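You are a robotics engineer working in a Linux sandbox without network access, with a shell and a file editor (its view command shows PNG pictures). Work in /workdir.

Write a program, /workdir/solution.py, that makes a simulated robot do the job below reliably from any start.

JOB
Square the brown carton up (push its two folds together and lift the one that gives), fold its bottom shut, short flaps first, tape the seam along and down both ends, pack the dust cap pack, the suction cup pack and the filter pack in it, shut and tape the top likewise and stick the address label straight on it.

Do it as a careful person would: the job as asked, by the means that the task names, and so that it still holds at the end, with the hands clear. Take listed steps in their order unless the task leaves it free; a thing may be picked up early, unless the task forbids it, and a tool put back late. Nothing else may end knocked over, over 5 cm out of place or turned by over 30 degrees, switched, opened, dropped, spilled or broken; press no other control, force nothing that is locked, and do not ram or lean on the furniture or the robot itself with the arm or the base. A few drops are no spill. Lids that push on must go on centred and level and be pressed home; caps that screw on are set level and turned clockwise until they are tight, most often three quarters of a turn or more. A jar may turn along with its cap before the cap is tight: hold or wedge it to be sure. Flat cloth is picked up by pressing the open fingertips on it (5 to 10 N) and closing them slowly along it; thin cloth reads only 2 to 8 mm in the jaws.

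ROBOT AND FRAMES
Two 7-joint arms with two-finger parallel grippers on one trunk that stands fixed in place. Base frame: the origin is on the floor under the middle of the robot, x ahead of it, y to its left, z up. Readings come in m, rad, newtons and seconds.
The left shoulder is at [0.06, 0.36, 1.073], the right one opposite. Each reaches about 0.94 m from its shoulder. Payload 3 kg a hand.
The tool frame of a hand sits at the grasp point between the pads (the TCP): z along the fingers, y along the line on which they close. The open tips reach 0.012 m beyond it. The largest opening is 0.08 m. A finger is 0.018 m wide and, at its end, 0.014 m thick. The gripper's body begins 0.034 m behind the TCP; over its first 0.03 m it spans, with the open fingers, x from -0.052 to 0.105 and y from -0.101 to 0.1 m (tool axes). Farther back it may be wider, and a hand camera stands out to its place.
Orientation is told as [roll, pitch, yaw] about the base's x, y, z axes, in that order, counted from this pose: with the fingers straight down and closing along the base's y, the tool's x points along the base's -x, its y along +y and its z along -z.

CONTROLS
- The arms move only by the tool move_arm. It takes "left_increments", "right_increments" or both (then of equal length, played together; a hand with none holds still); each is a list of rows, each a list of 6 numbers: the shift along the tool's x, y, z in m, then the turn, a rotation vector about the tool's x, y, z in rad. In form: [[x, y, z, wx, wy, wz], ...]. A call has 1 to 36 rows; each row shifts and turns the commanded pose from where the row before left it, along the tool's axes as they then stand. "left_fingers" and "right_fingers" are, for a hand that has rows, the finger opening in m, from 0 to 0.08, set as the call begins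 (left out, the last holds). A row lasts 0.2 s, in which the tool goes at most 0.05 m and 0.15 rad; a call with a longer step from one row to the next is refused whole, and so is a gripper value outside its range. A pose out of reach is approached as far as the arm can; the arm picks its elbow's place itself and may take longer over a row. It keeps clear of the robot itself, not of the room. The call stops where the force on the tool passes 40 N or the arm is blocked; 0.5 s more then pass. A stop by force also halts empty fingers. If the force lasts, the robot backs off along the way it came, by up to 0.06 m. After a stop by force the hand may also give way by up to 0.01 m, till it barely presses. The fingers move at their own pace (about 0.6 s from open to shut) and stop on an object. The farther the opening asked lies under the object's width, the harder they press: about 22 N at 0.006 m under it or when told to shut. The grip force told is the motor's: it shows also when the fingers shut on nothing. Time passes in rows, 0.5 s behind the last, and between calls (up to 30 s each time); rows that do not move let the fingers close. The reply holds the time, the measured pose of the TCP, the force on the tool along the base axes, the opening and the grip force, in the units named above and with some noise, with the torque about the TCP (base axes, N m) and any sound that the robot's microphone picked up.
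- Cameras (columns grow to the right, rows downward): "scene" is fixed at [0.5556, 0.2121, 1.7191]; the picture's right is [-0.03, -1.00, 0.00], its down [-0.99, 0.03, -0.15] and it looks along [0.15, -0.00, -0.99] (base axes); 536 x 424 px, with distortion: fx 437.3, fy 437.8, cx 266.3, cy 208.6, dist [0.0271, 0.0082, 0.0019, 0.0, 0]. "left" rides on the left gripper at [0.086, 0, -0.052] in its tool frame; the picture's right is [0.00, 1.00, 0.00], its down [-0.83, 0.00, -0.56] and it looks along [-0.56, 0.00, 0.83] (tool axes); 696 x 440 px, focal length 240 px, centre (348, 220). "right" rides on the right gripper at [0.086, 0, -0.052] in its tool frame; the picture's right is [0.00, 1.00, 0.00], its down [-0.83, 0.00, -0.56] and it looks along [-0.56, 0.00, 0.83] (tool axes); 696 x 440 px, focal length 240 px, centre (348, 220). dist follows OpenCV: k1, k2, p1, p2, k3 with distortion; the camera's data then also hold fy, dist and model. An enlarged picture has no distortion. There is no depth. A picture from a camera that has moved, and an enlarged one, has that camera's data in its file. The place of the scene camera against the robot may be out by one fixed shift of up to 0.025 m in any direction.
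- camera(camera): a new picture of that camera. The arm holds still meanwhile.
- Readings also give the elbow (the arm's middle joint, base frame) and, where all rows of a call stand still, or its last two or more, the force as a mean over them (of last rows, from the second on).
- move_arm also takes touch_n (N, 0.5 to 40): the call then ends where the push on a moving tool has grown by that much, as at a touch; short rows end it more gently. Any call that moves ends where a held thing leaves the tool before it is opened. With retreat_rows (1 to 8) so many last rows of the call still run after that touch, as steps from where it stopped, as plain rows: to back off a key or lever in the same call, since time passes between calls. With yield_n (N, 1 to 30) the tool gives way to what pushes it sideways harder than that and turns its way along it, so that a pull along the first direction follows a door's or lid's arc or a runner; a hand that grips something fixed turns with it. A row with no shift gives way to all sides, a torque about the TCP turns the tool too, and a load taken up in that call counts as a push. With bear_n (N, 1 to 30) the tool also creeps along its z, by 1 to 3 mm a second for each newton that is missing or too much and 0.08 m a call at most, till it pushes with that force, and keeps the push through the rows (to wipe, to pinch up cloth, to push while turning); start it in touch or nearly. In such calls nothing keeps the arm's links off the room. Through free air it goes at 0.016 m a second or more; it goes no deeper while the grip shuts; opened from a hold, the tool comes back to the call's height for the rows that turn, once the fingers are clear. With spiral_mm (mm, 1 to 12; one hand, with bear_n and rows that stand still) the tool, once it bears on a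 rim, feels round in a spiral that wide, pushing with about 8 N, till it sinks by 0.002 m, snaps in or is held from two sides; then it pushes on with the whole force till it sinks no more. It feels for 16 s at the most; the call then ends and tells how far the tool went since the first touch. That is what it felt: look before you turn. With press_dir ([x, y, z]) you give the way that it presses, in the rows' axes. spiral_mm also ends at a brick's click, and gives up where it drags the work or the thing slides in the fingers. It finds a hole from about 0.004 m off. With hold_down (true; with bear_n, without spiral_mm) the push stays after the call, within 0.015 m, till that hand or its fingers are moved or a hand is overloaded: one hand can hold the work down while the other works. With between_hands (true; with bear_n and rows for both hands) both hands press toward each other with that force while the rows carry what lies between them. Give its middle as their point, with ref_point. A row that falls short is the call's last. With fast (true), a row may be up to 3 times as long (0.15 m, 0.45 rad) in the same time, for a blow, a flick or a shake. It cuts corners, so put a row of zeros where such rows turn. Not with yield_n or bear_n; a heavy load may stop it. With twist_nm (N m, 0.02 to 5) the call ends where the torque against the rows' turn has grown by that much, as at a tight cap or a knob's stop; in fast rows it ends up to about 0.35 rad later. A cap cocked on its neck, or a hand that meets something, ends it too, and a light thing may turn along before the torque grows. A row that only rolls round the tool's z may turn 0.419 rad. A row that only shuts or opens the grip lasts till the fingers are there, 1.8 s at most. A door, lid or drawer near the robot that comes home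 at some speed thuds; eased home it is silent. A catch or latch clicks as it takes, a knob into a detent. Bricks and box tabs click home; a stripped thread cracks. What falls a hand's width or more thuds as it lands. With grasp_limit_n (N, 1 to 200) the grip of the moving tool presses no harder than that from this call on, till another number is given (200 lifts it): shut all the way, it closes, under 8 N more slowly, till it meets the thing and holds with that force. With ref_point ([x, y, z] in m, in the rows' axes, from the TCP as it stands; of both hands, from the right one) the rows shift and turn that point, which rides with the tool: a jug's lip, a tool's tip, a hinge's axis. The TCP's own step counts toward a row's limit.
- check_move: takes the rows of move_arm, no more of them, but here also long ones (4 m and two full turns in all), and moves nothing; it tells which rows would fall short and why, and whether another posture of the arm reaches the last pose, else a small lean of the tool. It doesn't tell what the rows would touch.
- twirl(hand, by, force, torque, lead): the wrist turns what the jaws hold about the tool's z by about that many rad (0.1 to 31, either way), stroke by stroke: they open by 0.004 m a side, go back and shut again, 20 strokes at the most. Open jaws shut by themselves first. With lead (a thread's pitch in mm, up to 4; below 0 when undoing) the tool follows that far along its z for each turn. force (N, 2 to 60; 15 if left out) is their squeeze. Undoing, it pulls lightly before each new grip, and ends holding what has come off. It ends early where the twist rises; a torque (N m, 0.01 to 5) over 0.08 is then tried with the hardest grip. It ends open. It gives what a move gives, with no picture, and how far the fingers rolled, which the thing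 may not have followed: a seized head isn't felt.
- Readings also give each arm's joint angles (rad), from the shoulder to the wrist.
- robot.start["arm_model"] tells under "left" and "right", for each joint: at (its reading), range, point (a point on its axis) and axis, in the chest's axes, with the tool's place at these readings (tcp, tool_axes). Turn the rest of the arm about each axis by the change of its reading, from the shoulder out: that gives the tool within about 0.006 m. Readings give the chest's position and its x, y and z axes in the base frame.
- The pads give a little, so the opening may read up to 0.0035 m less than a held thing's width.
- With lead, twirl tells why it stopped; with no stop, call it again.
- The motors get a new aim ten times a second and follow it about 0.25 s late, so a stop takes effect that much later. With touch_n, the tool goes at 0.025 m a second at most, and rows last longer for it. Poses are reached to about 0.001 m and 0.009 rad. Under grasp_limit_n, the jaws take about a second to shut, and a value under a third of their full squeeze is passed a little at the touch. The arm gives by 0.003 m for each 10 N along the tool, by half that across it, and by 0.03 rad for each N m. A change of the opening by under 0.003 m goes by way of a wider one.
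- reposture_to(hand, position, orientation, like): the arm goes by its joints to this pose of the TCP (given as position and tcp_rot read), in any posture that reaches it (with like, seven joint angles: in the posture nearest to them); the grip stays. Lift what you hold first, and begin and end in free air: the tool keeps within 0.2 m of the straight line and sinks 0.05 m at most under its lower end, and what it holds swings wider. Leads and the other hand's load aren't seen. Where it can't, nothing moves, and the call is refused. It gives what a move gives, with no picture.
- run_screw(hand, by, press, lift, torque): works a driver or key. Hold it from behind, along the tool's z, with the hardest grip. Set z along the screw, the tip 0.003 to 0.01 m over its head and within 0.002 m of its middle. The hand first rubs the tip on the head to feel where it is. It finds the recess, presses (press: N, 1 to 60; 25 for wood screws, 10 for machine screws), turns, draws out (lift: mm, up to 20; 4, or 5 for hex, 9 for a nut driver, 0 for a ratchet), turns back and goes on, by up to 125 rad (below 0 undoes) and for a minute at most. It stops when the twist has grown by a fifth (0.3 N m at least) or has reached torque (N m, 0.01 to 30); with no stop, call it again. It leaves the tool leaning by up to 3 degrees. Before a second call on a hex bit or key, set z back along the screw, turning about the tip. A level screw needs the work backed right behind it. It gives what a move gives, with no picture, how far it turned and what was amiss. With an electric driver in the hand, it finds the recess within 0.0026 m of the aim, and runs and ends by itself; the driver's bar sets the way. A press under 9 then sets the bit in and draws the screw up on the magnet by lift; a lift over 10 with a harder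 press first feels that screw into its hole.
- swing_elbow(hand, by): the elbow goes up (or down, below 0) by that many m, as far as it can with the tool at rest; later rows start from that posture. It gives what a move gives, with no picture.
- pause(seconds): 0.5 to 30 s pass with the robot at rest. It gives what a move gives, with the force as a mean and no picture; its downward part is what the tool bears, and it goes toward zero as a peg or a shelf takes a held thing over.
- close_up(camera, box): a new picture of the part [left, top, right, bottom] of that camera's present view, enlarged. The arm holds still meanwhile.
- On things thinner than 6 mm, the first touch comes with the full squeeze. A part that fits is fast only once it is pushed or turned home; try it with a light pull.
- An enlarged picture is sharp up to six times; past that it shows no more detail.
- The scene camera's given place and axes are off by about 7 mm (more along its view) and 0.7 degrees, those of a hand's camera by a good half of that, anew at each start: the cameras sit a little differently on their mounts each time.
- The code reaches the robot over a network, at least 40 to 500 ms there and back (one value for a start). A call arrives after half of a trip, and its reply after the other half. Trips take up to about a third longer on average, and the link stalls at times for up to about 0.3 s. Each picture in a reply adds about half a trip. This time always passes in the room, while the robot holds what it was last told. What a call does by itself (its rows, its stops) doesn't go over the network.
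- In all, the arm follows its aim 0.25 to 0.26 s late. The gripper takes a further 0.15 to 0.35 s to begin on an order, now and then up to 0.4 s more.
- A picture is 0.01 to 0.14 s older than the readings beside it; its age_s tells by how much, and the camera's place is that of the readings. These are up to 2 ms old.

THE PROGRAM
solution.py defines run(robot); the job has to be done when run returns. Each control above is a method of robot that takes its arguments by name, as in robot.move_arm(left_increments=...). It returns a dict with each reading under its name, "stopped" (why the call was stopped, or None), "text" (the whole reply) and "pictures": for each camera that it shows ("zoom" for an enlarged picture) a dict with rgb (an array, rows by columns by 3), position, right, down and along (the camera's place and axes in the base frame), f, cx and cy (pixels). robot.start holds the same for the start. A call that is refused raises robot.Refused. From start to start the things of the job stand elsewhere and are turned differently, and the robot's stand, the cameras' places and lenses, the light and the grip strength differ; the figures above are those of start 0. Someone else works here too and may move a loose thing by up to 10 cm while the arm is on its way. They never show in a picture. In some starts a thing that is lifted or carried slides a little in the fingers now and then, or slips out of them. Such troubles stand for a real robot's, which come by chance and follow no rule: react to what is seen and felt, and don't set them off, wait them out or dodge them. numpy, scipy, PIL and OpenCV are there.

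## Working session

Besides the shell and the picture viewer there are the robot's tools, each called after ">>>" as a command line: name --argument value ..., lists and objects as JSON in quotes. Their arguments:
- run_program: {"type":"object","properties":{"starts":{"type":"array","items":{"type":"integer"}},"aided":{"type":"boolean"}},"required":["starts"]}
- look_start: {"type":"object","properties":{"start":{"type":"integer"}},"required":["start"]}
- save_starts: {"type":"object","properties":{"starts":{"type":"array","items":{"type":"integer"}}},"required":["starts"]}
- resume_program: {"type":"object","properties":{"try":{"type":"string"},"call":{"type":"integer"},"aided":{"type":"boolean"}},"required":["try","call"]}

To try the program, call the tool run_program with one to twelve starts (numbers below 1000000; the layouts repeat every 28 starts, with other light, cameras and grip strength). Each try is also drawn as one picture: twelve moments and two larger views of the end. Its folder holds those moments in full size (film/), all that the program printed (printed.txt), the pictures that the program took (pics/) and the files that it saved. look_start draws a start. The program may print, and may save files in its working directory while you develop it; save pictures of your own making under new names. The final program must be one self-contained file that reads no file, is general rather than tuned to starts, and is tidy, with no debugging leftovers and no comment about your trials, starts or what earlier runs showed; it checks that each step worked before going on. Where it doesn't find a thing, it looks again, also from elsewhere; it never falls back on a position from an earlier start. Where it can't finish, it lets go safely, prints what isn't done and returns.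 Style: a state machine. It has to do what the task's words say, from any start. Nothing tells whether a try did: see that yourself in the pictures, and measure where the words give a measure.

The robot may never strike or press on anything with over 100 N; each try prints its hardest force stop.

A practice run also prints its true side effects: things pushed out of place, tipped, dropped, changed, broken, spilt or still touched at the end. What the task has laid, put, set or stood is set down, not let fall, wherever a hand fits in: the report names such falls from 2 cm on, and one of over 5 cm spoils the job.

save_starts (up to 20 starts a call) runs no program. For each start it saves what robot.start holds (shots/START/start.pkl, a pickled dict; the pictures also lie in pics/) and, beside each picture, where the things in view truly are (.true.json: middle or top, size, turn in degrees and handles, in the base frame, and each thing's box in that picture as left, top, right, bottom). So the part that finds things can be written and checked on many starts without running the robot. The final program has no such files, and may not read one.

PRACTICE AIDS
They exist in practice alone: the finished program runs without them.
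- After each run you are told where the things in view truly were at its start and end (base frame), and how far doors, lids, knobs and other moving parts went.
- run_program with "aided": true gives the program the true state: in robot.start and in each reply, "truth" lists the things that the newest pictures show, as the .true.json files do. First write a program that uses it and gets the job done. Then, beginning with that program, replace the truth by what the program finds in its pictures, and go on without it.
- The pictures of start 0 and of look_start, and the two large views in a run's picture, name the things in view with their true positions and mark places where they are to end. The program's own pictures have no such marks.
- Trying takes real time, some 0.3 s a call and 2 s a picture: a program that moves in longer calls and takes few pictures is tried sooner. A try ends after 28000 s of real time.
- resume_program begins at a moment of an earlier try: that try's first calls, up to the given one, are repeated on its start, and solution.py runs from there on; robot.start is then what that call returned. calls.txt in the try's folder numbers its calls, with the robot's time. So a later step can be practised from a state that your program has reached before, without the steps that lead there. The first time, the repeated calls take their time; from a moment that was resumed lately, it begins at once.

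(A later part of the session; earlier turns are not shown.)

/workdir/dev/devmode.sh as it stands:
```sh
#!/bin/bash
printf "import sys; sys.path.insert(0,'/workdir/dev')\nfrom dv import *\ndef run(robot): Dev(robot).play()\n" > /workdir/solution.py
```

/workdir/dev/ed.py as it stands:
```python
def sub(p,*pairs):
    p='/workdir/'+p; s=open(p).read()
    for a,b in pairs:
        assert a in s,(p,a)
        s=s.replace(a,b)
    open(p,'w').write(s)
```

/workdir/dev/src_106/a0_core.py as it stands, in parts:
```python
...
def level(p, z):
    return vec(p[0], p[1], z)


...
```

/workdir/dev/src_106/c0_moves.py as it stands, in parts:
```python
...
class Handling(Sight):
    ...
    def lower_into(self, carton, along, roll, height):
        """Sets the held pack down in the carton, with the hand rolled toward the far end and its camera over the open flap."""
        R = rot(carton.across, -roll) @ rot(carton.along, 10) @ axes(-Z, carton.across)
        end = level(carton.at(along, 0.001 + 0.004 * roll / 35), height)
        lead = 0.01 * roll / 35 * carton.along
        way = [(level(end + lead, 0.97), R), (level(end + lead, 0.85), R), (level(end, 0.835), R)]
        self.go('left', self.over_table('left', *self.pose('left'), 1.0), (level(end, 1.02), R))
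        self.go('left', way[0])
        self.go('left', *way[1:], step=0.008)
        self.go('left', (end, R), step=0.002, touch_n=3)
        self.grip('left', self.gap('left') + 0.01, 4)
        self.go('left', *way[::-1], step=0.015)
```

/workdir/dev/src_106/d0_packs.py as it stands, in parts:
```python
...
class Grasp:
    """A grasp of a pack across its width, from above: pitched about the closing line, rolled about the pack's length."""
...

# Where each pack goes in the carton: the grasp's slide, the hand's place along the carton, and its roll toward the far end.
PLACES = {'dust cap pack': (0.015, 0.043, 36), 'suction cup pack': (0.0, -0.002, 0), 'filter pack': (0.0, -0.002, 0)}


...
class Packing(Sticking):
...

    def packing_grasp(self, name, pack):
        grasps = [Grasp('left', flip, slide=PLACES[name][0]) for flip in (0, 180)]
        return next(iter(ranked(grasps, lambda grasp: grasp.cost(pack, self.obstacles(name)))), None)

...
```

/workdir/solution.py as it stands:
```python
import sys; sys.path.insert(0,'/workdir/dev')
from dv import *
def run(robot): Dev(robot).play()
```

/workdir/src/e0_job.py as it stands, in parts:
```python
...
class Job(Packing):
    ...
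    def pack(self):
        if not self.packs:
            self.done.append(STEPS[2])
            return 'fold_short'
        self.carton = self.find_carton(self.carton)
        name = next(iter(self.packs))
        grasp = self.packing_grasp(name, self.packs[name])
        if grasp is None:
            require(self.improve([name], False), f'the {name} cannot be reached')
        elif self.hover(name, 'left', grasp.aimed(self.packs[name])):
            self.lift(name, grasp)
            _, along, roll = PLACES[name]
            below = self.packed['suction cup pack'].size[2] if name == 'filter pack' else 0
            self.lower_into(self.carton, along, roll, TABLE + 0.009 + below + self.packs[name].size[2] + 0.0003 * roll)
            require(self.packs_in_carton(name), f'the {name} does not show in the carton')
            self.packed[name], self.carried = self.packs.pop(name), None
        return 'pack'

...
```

```bash
cd /workdir; cat > /tmp/e.py <<'E'
import sys; sys.path.insert(0,'/workdir/dev')
from ed import sub
sub('src/d0_packs.py',
("""# Where each pack goes in the carton: the grasp's slide, the hand's place along the carton, and its roll toward the far end.
PLACES = {'dust cap pack': (0.015, 0.043, 36), 'suction cup pack': (0.0, -0.002, 0), 'filter pack': (0.0, -0.002, 0)}
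""","""# Where a pack goes in the carton: the grasp's slide, the hand's place along the carton, and its roll toward the far end.
Place = namedtuple('Place', 'slide along roll')
FAR_END, STACK = Place(0.015, 0.043, 36), Place(0.0, -0.002, 0)
"""),
("""    def packing_grasp(self, name, pack):
        grasps = [Grasp('left', flip, slide=PLACES[name][0]) for flip in (0, 180)]
""","""    def next_pack(self):
        \"\"\"The tallest of the packs that lie flat, else any other.\"\"\"
        return max(self.packs, key=lambda name: (self.lies_flat(name), PACKS[name][2]))

    def lies_flat(self, name):
        return self.packs[name].size[2] == PACKS[name][2]

    def place_for(self, name):
        \"\"\"The first pack goes to the far end, the other two on top of each other in the middle.\"\"\"
        return FAR_END if not self.packed and name == self.next_pack() else STACK

    def packing_grasp(self, name, pack):
        grasps = [Grasp('left', flip, slide=self.place_for(name).slide) for flip in (0, 180)]
"""))
sub('src/e0_job.py',
("name = next(iter(self.packs))","name = self.next_pack()"),
("""            _, along, roll = PLACES[name]
            below = self.packed['suction cup pack'].size[2] if name == 'filter pack' else 0
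""","""            _, along, roll = self.place_for(name)
            below = sum(pack.size[2] for pack in list(self.packed.values())[1:])
"""))
sub('src/c0_moves.py',
("""        way = [(level(end + lead, 0.97), R), (level(end + lead, 0.85), R), (level(end, 0.835), R)]
""","""        wary = max(0.835, height + 0.018)
        way = [(level(end + lead, 0.97), R), (level(end + lead, wary + 0.015), R), (level(end, wary), R)]
"""))
E
python3 /tmp/e.py; grep -n PLACES src/* dev/*.py; cd /tmp; python3 /workdir/dev/dry.py 2 2>&1 | tail -5; cat /workdir/dev/devmode.sh /workdir/dev/build.sh; cat /workdir/src/c1_tools.py
```

```text
dev/k4.py:8:            for n,(sl,al,ro) in PLACES.items(): j.lower_into(j.carton,al,ro,.79)
2; calls; 383; square_carton/r clear 0.012
{'square_carton': (np.float64(0.023), 54), 'fold_short': (np.float64(0.017), 264), 'fold_left': (np.float64(0.005), 98), 'make_room': (np.float64(0.013), 199), 'stick_label': (np.float64(0.022), 365)}
#!/bin/bash
printf "import sys; sys.path.insert(0,'/workdir/dev')\nfrom dv import *\ndef run(robot): Dev(robot).play()\n" > /workdir/solution.py
#!/bin/bash
cat /workdir/src/[a-y]*.py > /workdir/solution.py; python3 -m py_compile /workdir/solution.py && wc -l /workdir/solution.py


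# ---------------------------------------------------------------- handling the tape gun and the label

TAIL, LABEL_SIDE = 0.046, -0.028
TIPPED_ASIDE = 0.08
GUN_OUTLINE = [(-0.19, -0.044), (-0.19, -0.01), (0.117, -0.012), (0.117, 0.012),
               *[(-0.0715 + 0.056 * cos(a), 0.028 + 0.056 * sin(a)) for a in range(0, 360, 45)]]
GUN_IN_HAND = np.array([GUN_HOLD.point(vec(x, y, z)) for x, y in GUN_OUTLINE for z in (-0.025, 0.033)])


def drawn_near(gun):
    """The gun, shifted as far as it takes for the left hand to reach its grasp."""
    return Gun(gun.middle + within_reach('left', *gun_grasp(gun))[0] - gun_grasp(gun)[0], gun.yaw)


def hemmed_in(gun, carton):
    """Whether the carton is in the way of a hand on the gun's handle."""
    poses = [(gun.handle(along), down(wrap(gun.yaw, -25, 180))) for along in (-0.06, -0.135)]
    return min(carton.hull.distance(hand_points(pose, 0.06)) for pose in poses) < 0.015


def rolling(pose, gun, across, angle, rise=0.0):
    """The hand's way when it rolls the gun about a line on the table, this far across from its middle."""
    (p, R), pivot = pose, level(gun.at(0, across), TABLE)
    turns = [(rot(gun.along, a), rise * a / angle) for a in sweep(0, angle, 5)]
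    return [(pivot + turn @ (p - pivot) + up * Z, turn @ R) for turn, up in turns]


def rocking(gun, table):
    """The places through which a gun on its reel rolls until its handle's end is just above the table.

    It starts from its nose, or from where its handle rests on the table's edge."""
    back = (gun.at(REEL[0])[0] - table.near) / max(gun.along[0], 0.01)
    resting = math.degrees(math.atan2(REEL_RADIUS, back) + math.asin(0.0175 / math.hypot(REEL_RADIUS, back)))
    first = gun.lie.pitch if gun.lie.pitch < 0 else max(ON_REEL.pitch, resting)
    return [Gun(gun.at(0.0012 * (first - pitch)), gun.yaw, on_reel(pitch)) for pitch in (first, *sweep(first, ON_REEL.pitch - 4, 10))]


def turning(first, last):
    """The left hand's axes at some moments of a turn between the lying gun and the upright one."""
    ends = np.array([tilt_and_yaw('left', R) for R in (first, last)])
    ends[:, 3] = wrap(ends[:, 3], math.radians(60), 2 * math.pi)
    return [from_tilt_and_yaw(w) for w in np.linspace(*ends, 6)[1:]]


def low_over(place, R):
    """The left hand with these axes, holding the gun just above the place: from there it cannot fall far."""
    gun = GUN_IN_HAND @ R.T
    lowest = np.vstack([gun, hand_points((0 * Z, R), HANDLE_WIDTH)])[:, 2].min()
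    return within_reach('left', level(place.middle - gun.mean(axis=0), TABLE + 0.04 - lowest), R)


def beside(carton, height):
    """The left hand with the upright gun beside the carton: its roller is this high, and it leans away from the table's edge."""
    return GUN_HOLD.placed(level(carton.at(0.23, 0.24), height), ROLLER, rot(carton.across, 14) @ axes(-carton.across, Z))


class Sticking(Handling):

    def find_gun(self, guess, lies=()):
        """The gun, lying like the guess or in whichever of these ways fits best."""
        def look(gun):
            above = within_reach('left', *gun_grasp(gun, 0.225 if lies else 0.15))
            self.travel({'left': (level(above[0], max(above[0][2], 1.0)), above[1])}, fingers=0.08)
            self.take_posture('left', above, POSTURE['left'])
            return [self.view('left')]

        return self.track('tape gun', guess, look, lambda views, near, spans: gun_in(views, near, spans, lies), 0.36, ['left'])

    def search_gun(self):
        """Looks for a gun that has fallen, and so may lie any way round, on edge or upturned."""
        middle = Gun((self.table.near + 0.19, self.table.left - 0.42), 0)
        seen = self.overview(OVERVIEWS[0], ['left']) + self.overview(OVERVIEWS[2], ['left'])
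        found = self.search('tape gun', lambda views: gun_in(views, middle, (0.2, 0.3, 180), LIES), 0.28, ['left'], seen)
        return self.find_gun(found, LIES)

    def holds_gun(self):
        return 0.012 < self.gap('left') < 0.036

    def gun_hold(self):
        """How the gun lies in the left hand now."""
        hold = handle_in(self.view('left'), self.pose('left'))
        require(hold and self.holds_gun(), 'the tape gun is not in the hand')
        return hold

    def grip_gun(self, pose, opening=0.042, shut_to=0.0):
        self.go('left', within_reach('left', pose[0] + 0.045 * Z, pose[1]), fingers=opening)
        require(not self.go('left', pose, step=0.005, touch_n=8, slack=0.01), 'something is in the way of the fingers')
        self.grip('left', shut_to, 8)
        require(self.holds_gun(), 'the fingers have missed the handle')

    def grip_gun_from_above(self, pose, shut_to=0.0):
        self.travel({'left': (level(pose[0], max(pose[0][2] + 0.05, TABLE + 0.2)), pose[1])})
        self.grip_gun(pose, 0.06, shut_to)

    def leave_gun(self, expected):
        """Lets go of the gun; returns how it lies then."""
        self.grip('left', 0.06, 4)
        p, R = self.pose('left')
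        self.go('left', within_reach('left', p - 0.07 * R[:, 2], R), step=0.015, slack=0.03)
        return self.find_gun(expected, LIES)

    def draw_gun_from(self, gun, carton):
        """Draws a gun that lies too near the carton to be gripped away from it, with the fingertips on its reel."""
        reel = level(gun.middle, TABLE) + gun.axes @ lying((*REEL, ON_PLATE.height), gun.lie)
        p, R = placed(reel + 0.085 * Z, TIP, side_axes('left', carton.across, -Z, 62))
        self.travel({'left': (p + 0.1 * (Z + carton.across), R)}, fingers=0.012)
        self.go('left', (p, R), step=0.01, touch_n=8)
        self.shift('left', -0.07 * Z, step=0.003, touch_n=2)
        self.shift('left', 0 * Z, hold=4, bear_n=9, press=-Z)
        self.shift('left', 0.11 * Y, step=0.005, bear_n=9, press=-Z, slack=0.02)
        self.shift('left', 0.05 * Z, step=0.01, slack=0.02)
        return self.find_gun(Gun(gun.middle + 0.09 * Y, gun.yaw), LIES)

    def slide_gun(self, gun, goal):
        """Slides the gun over the table by its handle and turns it as far as one stroke does.

        If it stands on edge, it is brought beside the goal and tipped on to its plate there."""
        side, turn = round(sin(gun.lie.roll)), np.clip(wrap(goal.yaw - gun.yaw), -90, 90)
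        *way, gun = rocking(gun, self.table) if side < 0 else [gun]
        shift = goal.at(0, -side * TIPPED_ASIDE / 2) - gun.middle
        way += [Gun(gun.middle + share * shift, gun.yaw + share * turn, gun.lie) for share in np.linspace(0, 1, 7)]
        first, last = wrap(gun.yaw, -25 - turn / 2, 180), way[-1]
        grasps = max(([(place.handle(along), down(first + place.yaw - gun.yaw) @ rot(Y, lean)) for place in way]
                      for lean in (0, 10, -10) for along in ((-0.128,) if side else (-0.065, -0.107, -0.135))),
                     key=lambda poses: min(0.01, *(reach_left('left', pose) for pose in poses)))
        self.grip_gun_from_above(grasps[0])
        self.go('left', *[within_reach('left', *pose) for pose in grasps[1:-1]], grasps[-1], step=0.01, turn=0.05, slack=0.02)
        if side and abs(turn) < 90:
            self.go('left', *rolling(self.pose('left'), last, side * ON_PLATE.height, -side * 40, 0.008), step=0.01, slack=0.02)
            last = Gun(last.at(0, side * TIPPED_ASIDE), last.yaw)
        return self.leave_gun(last)

    def turn_gun_over(self, gun):
        """Raises the gun by the end of its handle, and lays it down again half a turn round.

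        The grip is light, so that the gun swivels between the pads until it hangs."""
        length, yaw = NOSE + 0.133, wrap(gun.yaw, 65, 180)

        def pose(angle, spin, up=0.0):
            point = gun.handle(NOSE - length * cos(angle), (length + up) * sin(angle))
            return within_reach('left', point, rot(gun.across, -0.28 * angle) @ down(yaw - spin))

        self.grip_gun_from_above(pose(0, 0), HANDLE_WIDTH - 0.0035)
        self.go('left', *[pose(angle, 0) for angle in sweep(0, 90, 10)], step=0.015, slack=0.03)
        self.go('left', *[pose(90, spin) for spin in (60, 120, 180)], turn=0.1, hold=3, slack=0.03)
        self.shift('left', -0.05 * Z, step=0.002, touch_n=3)
        up = self.pose('left')[0][2] - pose(90, 180)[0][2] + 0.002
        self.go('left', *[pose(angle, 180, up) for angle in sweep(95, 5, 5)], step=0.012, slack=0.03)
        self.shift('left', -0.04 * Z, step=0.002, touch_n=6)
        return self.leave_gun(Gun(gun.at(0, -2 * (gun.middle - gun.handle(0)) @ gun.across), gun.yaw))

    def raise_gun(self, gun, carton):
        """Brings the gun upright beside the carton. It is never lifted level: so its weight would twist it in the fingers."""
        p, R = gun_grasp(gun)
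        rolled = rolling((p, R), gun, -0.062, 35)
        self.go('left', *rolled, (rolled[-1][0] + 0.03 * Z, None), step=0.01)
        ready = beside(carton, carton.middle[2] + 0.08)
        turns = [rot(heading(gun.yaw + axis), 38) @ R for axis in (0, -50, -100, -140)]
        self.go('left', *[low_over(gun, turn) for turn in turns + turning(turns[-1], ready[1])], ready, turn=0.1, slack=0.03)
        self.raise_elbow('left')

    def put_gun_down(self, place):
        """Lays the gun down as near to the place as the arm reaches; returns where that is."""
        place, (p, R) = drawn_near(place), self.pose('left')
        way = [low_over(place, turn) for turn in turning(R, gun_grasp(place)[1])]
        self.go('left', (level(way[0][0], p[2]), way[0][1]), *way, turn=0.1, slack=0.03)
        require(self.holds_gun(), 'the tape gun is not in the hand')
        hold = handle_in(self.view('left'), self.pose('left')) or GUN_HOLD
        self.go('left', within_reach('left', *gun_grasp(place, 0.025, hold)), slack=0.015)
        self.shift('left', -0.04 * Z, step=0.002, touch_n=6)
        self.grip('left', 0.042, 4)
        self.go('left', within_reach('left', *gun_grasp(place, 0.15, hold)), step=0.02, slack=0.03)
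        return place

    def lay_tape(self, carton, hold):
        """Runs the gun up the near wall, along the seam and down the far wall, and cuts the tape there.

        `hold` tells how the gun lies in the left hand. The right hand starts on the seam. The push and the
        gun's lean are kept such that the gun is levered as little as can be in the fingers."""
        ahead, top, roller = carton.along, LONG_CREASE + CARD / 2, hold.point(ROLLER)
        on_walls = np.clip(0.21 * self.reply['left_grip_force'], 4.8, 6)

        def gun(along, up, lean, across=0.0):
            return hold.placed(carton.at(along, across, top + up), ROLLER, rot(carton.across, lean) @ axes(-carton.across, Z))

        def where():
            offset = self.point('left', roller) - carton.at(up=top)
            return offset @ ahead, offset[2]

        def roll(along, up, lean, normal, rows=0, most=7.5, **options):
            """Rolls on while pressing on a face; `normal` is 0 for the top and -90 or 90 for the walls."""
            toward = -Z * cos(normal) - ahead * sin(normal)
            push = min(most, np.interp(normal, [-90, -45, 0, 45, 90], [on_walls, 6, 7.5, 5.5, on_walls - 0.8]))
            if np.linalg.norm(self.force('left')) < 2:  # A wrist that feels next to nothing counts the push from here on.
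                push += (self.force('left') - weight) @ toward
            elif self.gap('left') > snug + 0.0007:  # The gun prises the fingers apart: its weight now counts as part of the push.
                push -= weight @ toward
            self.go('left', gun(along, up, lean), step=0.004, turn=0.04, hold=rows, press=toward, bear_n=max(1.0, float(push)),
                    slack=0.015, **options)

        def round_edge(first, leans, done):
            """Rolls round an edge in short steps, each along the face on which the roller is felt to bear; returns the last lean."""
            normal, farthest, lean = first, first, leans[0]
            for _ in range(24):
                (along, up), lag = where(), np.interp(farthest - first, [15, 45, 80], leans) - lean
                lag = min(lag, 0.8 * self.joint_room('left', 7)[1] - 3)
                stride, lean = 0.0035 * (lag < 14), lean + min(lag, 14)
                roll(along + stride * cos(normal), up - stride * sin(normal), lean, normal, 3)
                felt = (self.force('left') - weight) @ np.column_stack([ahead, Z])
                normal = math.degrees(math.atan2(*felt)) + 10 if np.linalg.norm(felt) > 2 else normal + 25
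                normal = float(np.clip(normal, first, first + 90))
                farthest = max(farthest, normal)
                if normal > first + 80 and done(*where()):
                    break
            return lean

        def move_right_hand_aside():
            self.shift('right', 0.025 * Z, step=0.005)
            self.shift('right', -0.065 * carton.across, step=0.02)
            self.shift('right', -0.021 * Z, step=0.004)
            self.shift('right', 0 * Z, hold=8, bear_n=14, press=-Z, hold_down=True)

        def cut():
            self.heard = ''
            for lean in (62, 48, 42, 37, 32, 27):
                roll(where()[0], -TAIL, lean, 90, 3, most=4)
                if 'snap' in self.heard:
                    return

        def leave():
            along, up = where()
            along += np.sign(along) * 0.025
            self.go('left', (self.point('left', 0 * Z) + np.sign(along) * 0.025 * ahead, None), step=0.005, slack=0.05)
            up, lean = up if along > 0.14 else 0.06, np.clip(210 * along, -25, 30)
            self.go('left', gun(along, up, lean), gun(max(along, 0), up, lean, 0.14), beside(carton, TABLE + 0.06), step=0.025, slack=0.03)

        self.go('left', gun(0, 0.05, -10, 0.18), gun(-0.15, 0.04, -25), gun(-0.145, -TAIL, -42), turn=0.1, hold=5)
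        weight, snug = self.force('left'), self.gap('left')
        try:
            self.go('left', gun(-0.13, -TAIL, -42), step=0.003)
            roll(-0.128, -TAIL, -42, -90, 14)
            near = where()[0]
            require(abs(near + 0.126) < 0.02, 'the roller does not meet the near wall')
            roll(near, -0.005, -42, -90)
            round_edge(-90, (-42, -35, -10), lambda along, up: along > near + 0.018)
            roll(max(near + 0.03, where()[0]), where()[1], -8, 0, 4, hold_down=True)
            move_right_hand_aside()
            for along, lean in ((-0.03, 8), (0.04, 22), (0.075, 38), (near + 0.228, 50)):
                roll(along, where()[1], lean, 0)
            lean = round_edge(0, (50, 76, 76), lambda along, up: up < -0.008)
            roll(where()[0], -TAIL, lean, 90)
            cut()
        finally:
            leave()
        self.shift('right', 0.02 * Z, step=0.005)
        self.shift('right', 0.12 * Z - 0.1 * carton.across - 0.1 * X)

    def find_label(self, guess):
        def look(label):
            pose = label_grasp(label, 0.04, 0.06)
            self.travel({'right': pose}, fingers=0.056)
            if self.joint_room('right', 6)[0] < 7:
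                self.go('right', high('right', *pose), slack=0.1)
                self.take_posture('right', high('right', *pose), WRIST_TURNED_OVER)
                self.go('right', within_reach('right', *pose), slack=0.03)
            return [self.view('right')]

        return self.track('label', guess, look, label_in, 0.3, ['right'])

    def take_label(self, label):
        """Pinches the end that stands out from the feeder and peels the label off."""
        self.go('right', label_grasp(label, 0.04), fingers=0.056, slack=0.003)
        self.go('right', label_grasp(label), step=0.008, slack=0.003)
        self.grip('right', 0.0, 7)
        self.go('right', *[label_grasp(label, *place) for place in ((0.03, 0.005), (0.06, 0.035), (0.09, 0.085))], step=0.005)

    def label_hold(self, carton):
        """How the label lies in the right hand, seen from above by the left one; None if it is not there."""
        self.travel({'right': (carton.at(-0.074, LABEL_SIDE, 0.172), axes(carton.along * cos(30) - Z * sin(30), -carton.across))})
        self.travel({'left': (carton.at(0.07, LABEL_SIDE, 0.25), down(carton.yaw - 180))}, fingers=0.08)
        hold, contrast = hold_in(self.view('left'), self.pose('right'), HELD_LABEL_EDGES, (0.016, 0.016, 24))
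        self.shift('left', 0.1 * carton.across)
        return hold if contrast > 0.22 else None

    def lay_label(self, carton, hold):
        """Sets the label's free end on the carton, lowers the rest, and lets go while the left hand holds that end down."""
        top = LONG_CREASE + CARD / 2

        def lowered(angle, pitch, up=0.0):
            point = carton.at(0.057 - 0.072 * cos(angle), LABEL_SIDE, top + 0.002 + 0.072 * sin(angle) + up)
            return hold.placed(point, vec(0, 0, 0.043), axes(carton.along * cos(pitch) - Z * sin(pitch), -carton.across))

        def finger(up, along=0.034, across=0.0):
            R = side_axes('left', rot(Z, -70) @ carton.across, -Z, 59)
            return placed(carton.at(along, LABEL_SIDE + across, top + up), LOWER_EDGE, R)

        self.travel({'left': finger(0.06, 0.08, 0.06)}, fingers=0.002)
        self.go('right', lowered(42, 30, 0.03))
        self.go('right', *[lowered(*at) for at in ((42, 30), (35, 33), (25, 40), (12, 47))], step=0.005)
        self.go('left', finger(0.025, 0.05), finger(0.005), step=0.015)
        self.shift('left', 0 * Z, hold=8, bear_n=10, press=-Z, hold_down=True)
        self.grip('right', 0.012, 3)
        self.shift('right', -0.03 * self.pose('right')[1][:, 2], step=0.003)
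        self.shift('right', 0.05 * Z - 0.1 * carton.along - 0.1 * carton.across)
        self.shift('left', 0.03 * Z, step=0.006)

    def press_label(self, label):
        """Presses the label on with both fingertips, from its far end to its near one."""
        for along in (0.038, 0.0, -0.038):
            p, R = placed(level(label.at(along), TABLE + label.size[2]), TIP, down(label.yaw - 180))
            self.go('left', (level(self.pose('left')[0], p[2] + 0.035), None), (p + 0.035 * Z, R), (p + 0.005 * Z, R), step=0.015, fingers=0.022)
            self.shift('left', 0 * Z, hold=8, bear_n=10, press=-Z)
        self.shift('left', 0.03 * Z, step=0.006)
```

```bash
cd /workdir; dev/devmode.sh
```

```text
(no output)
```

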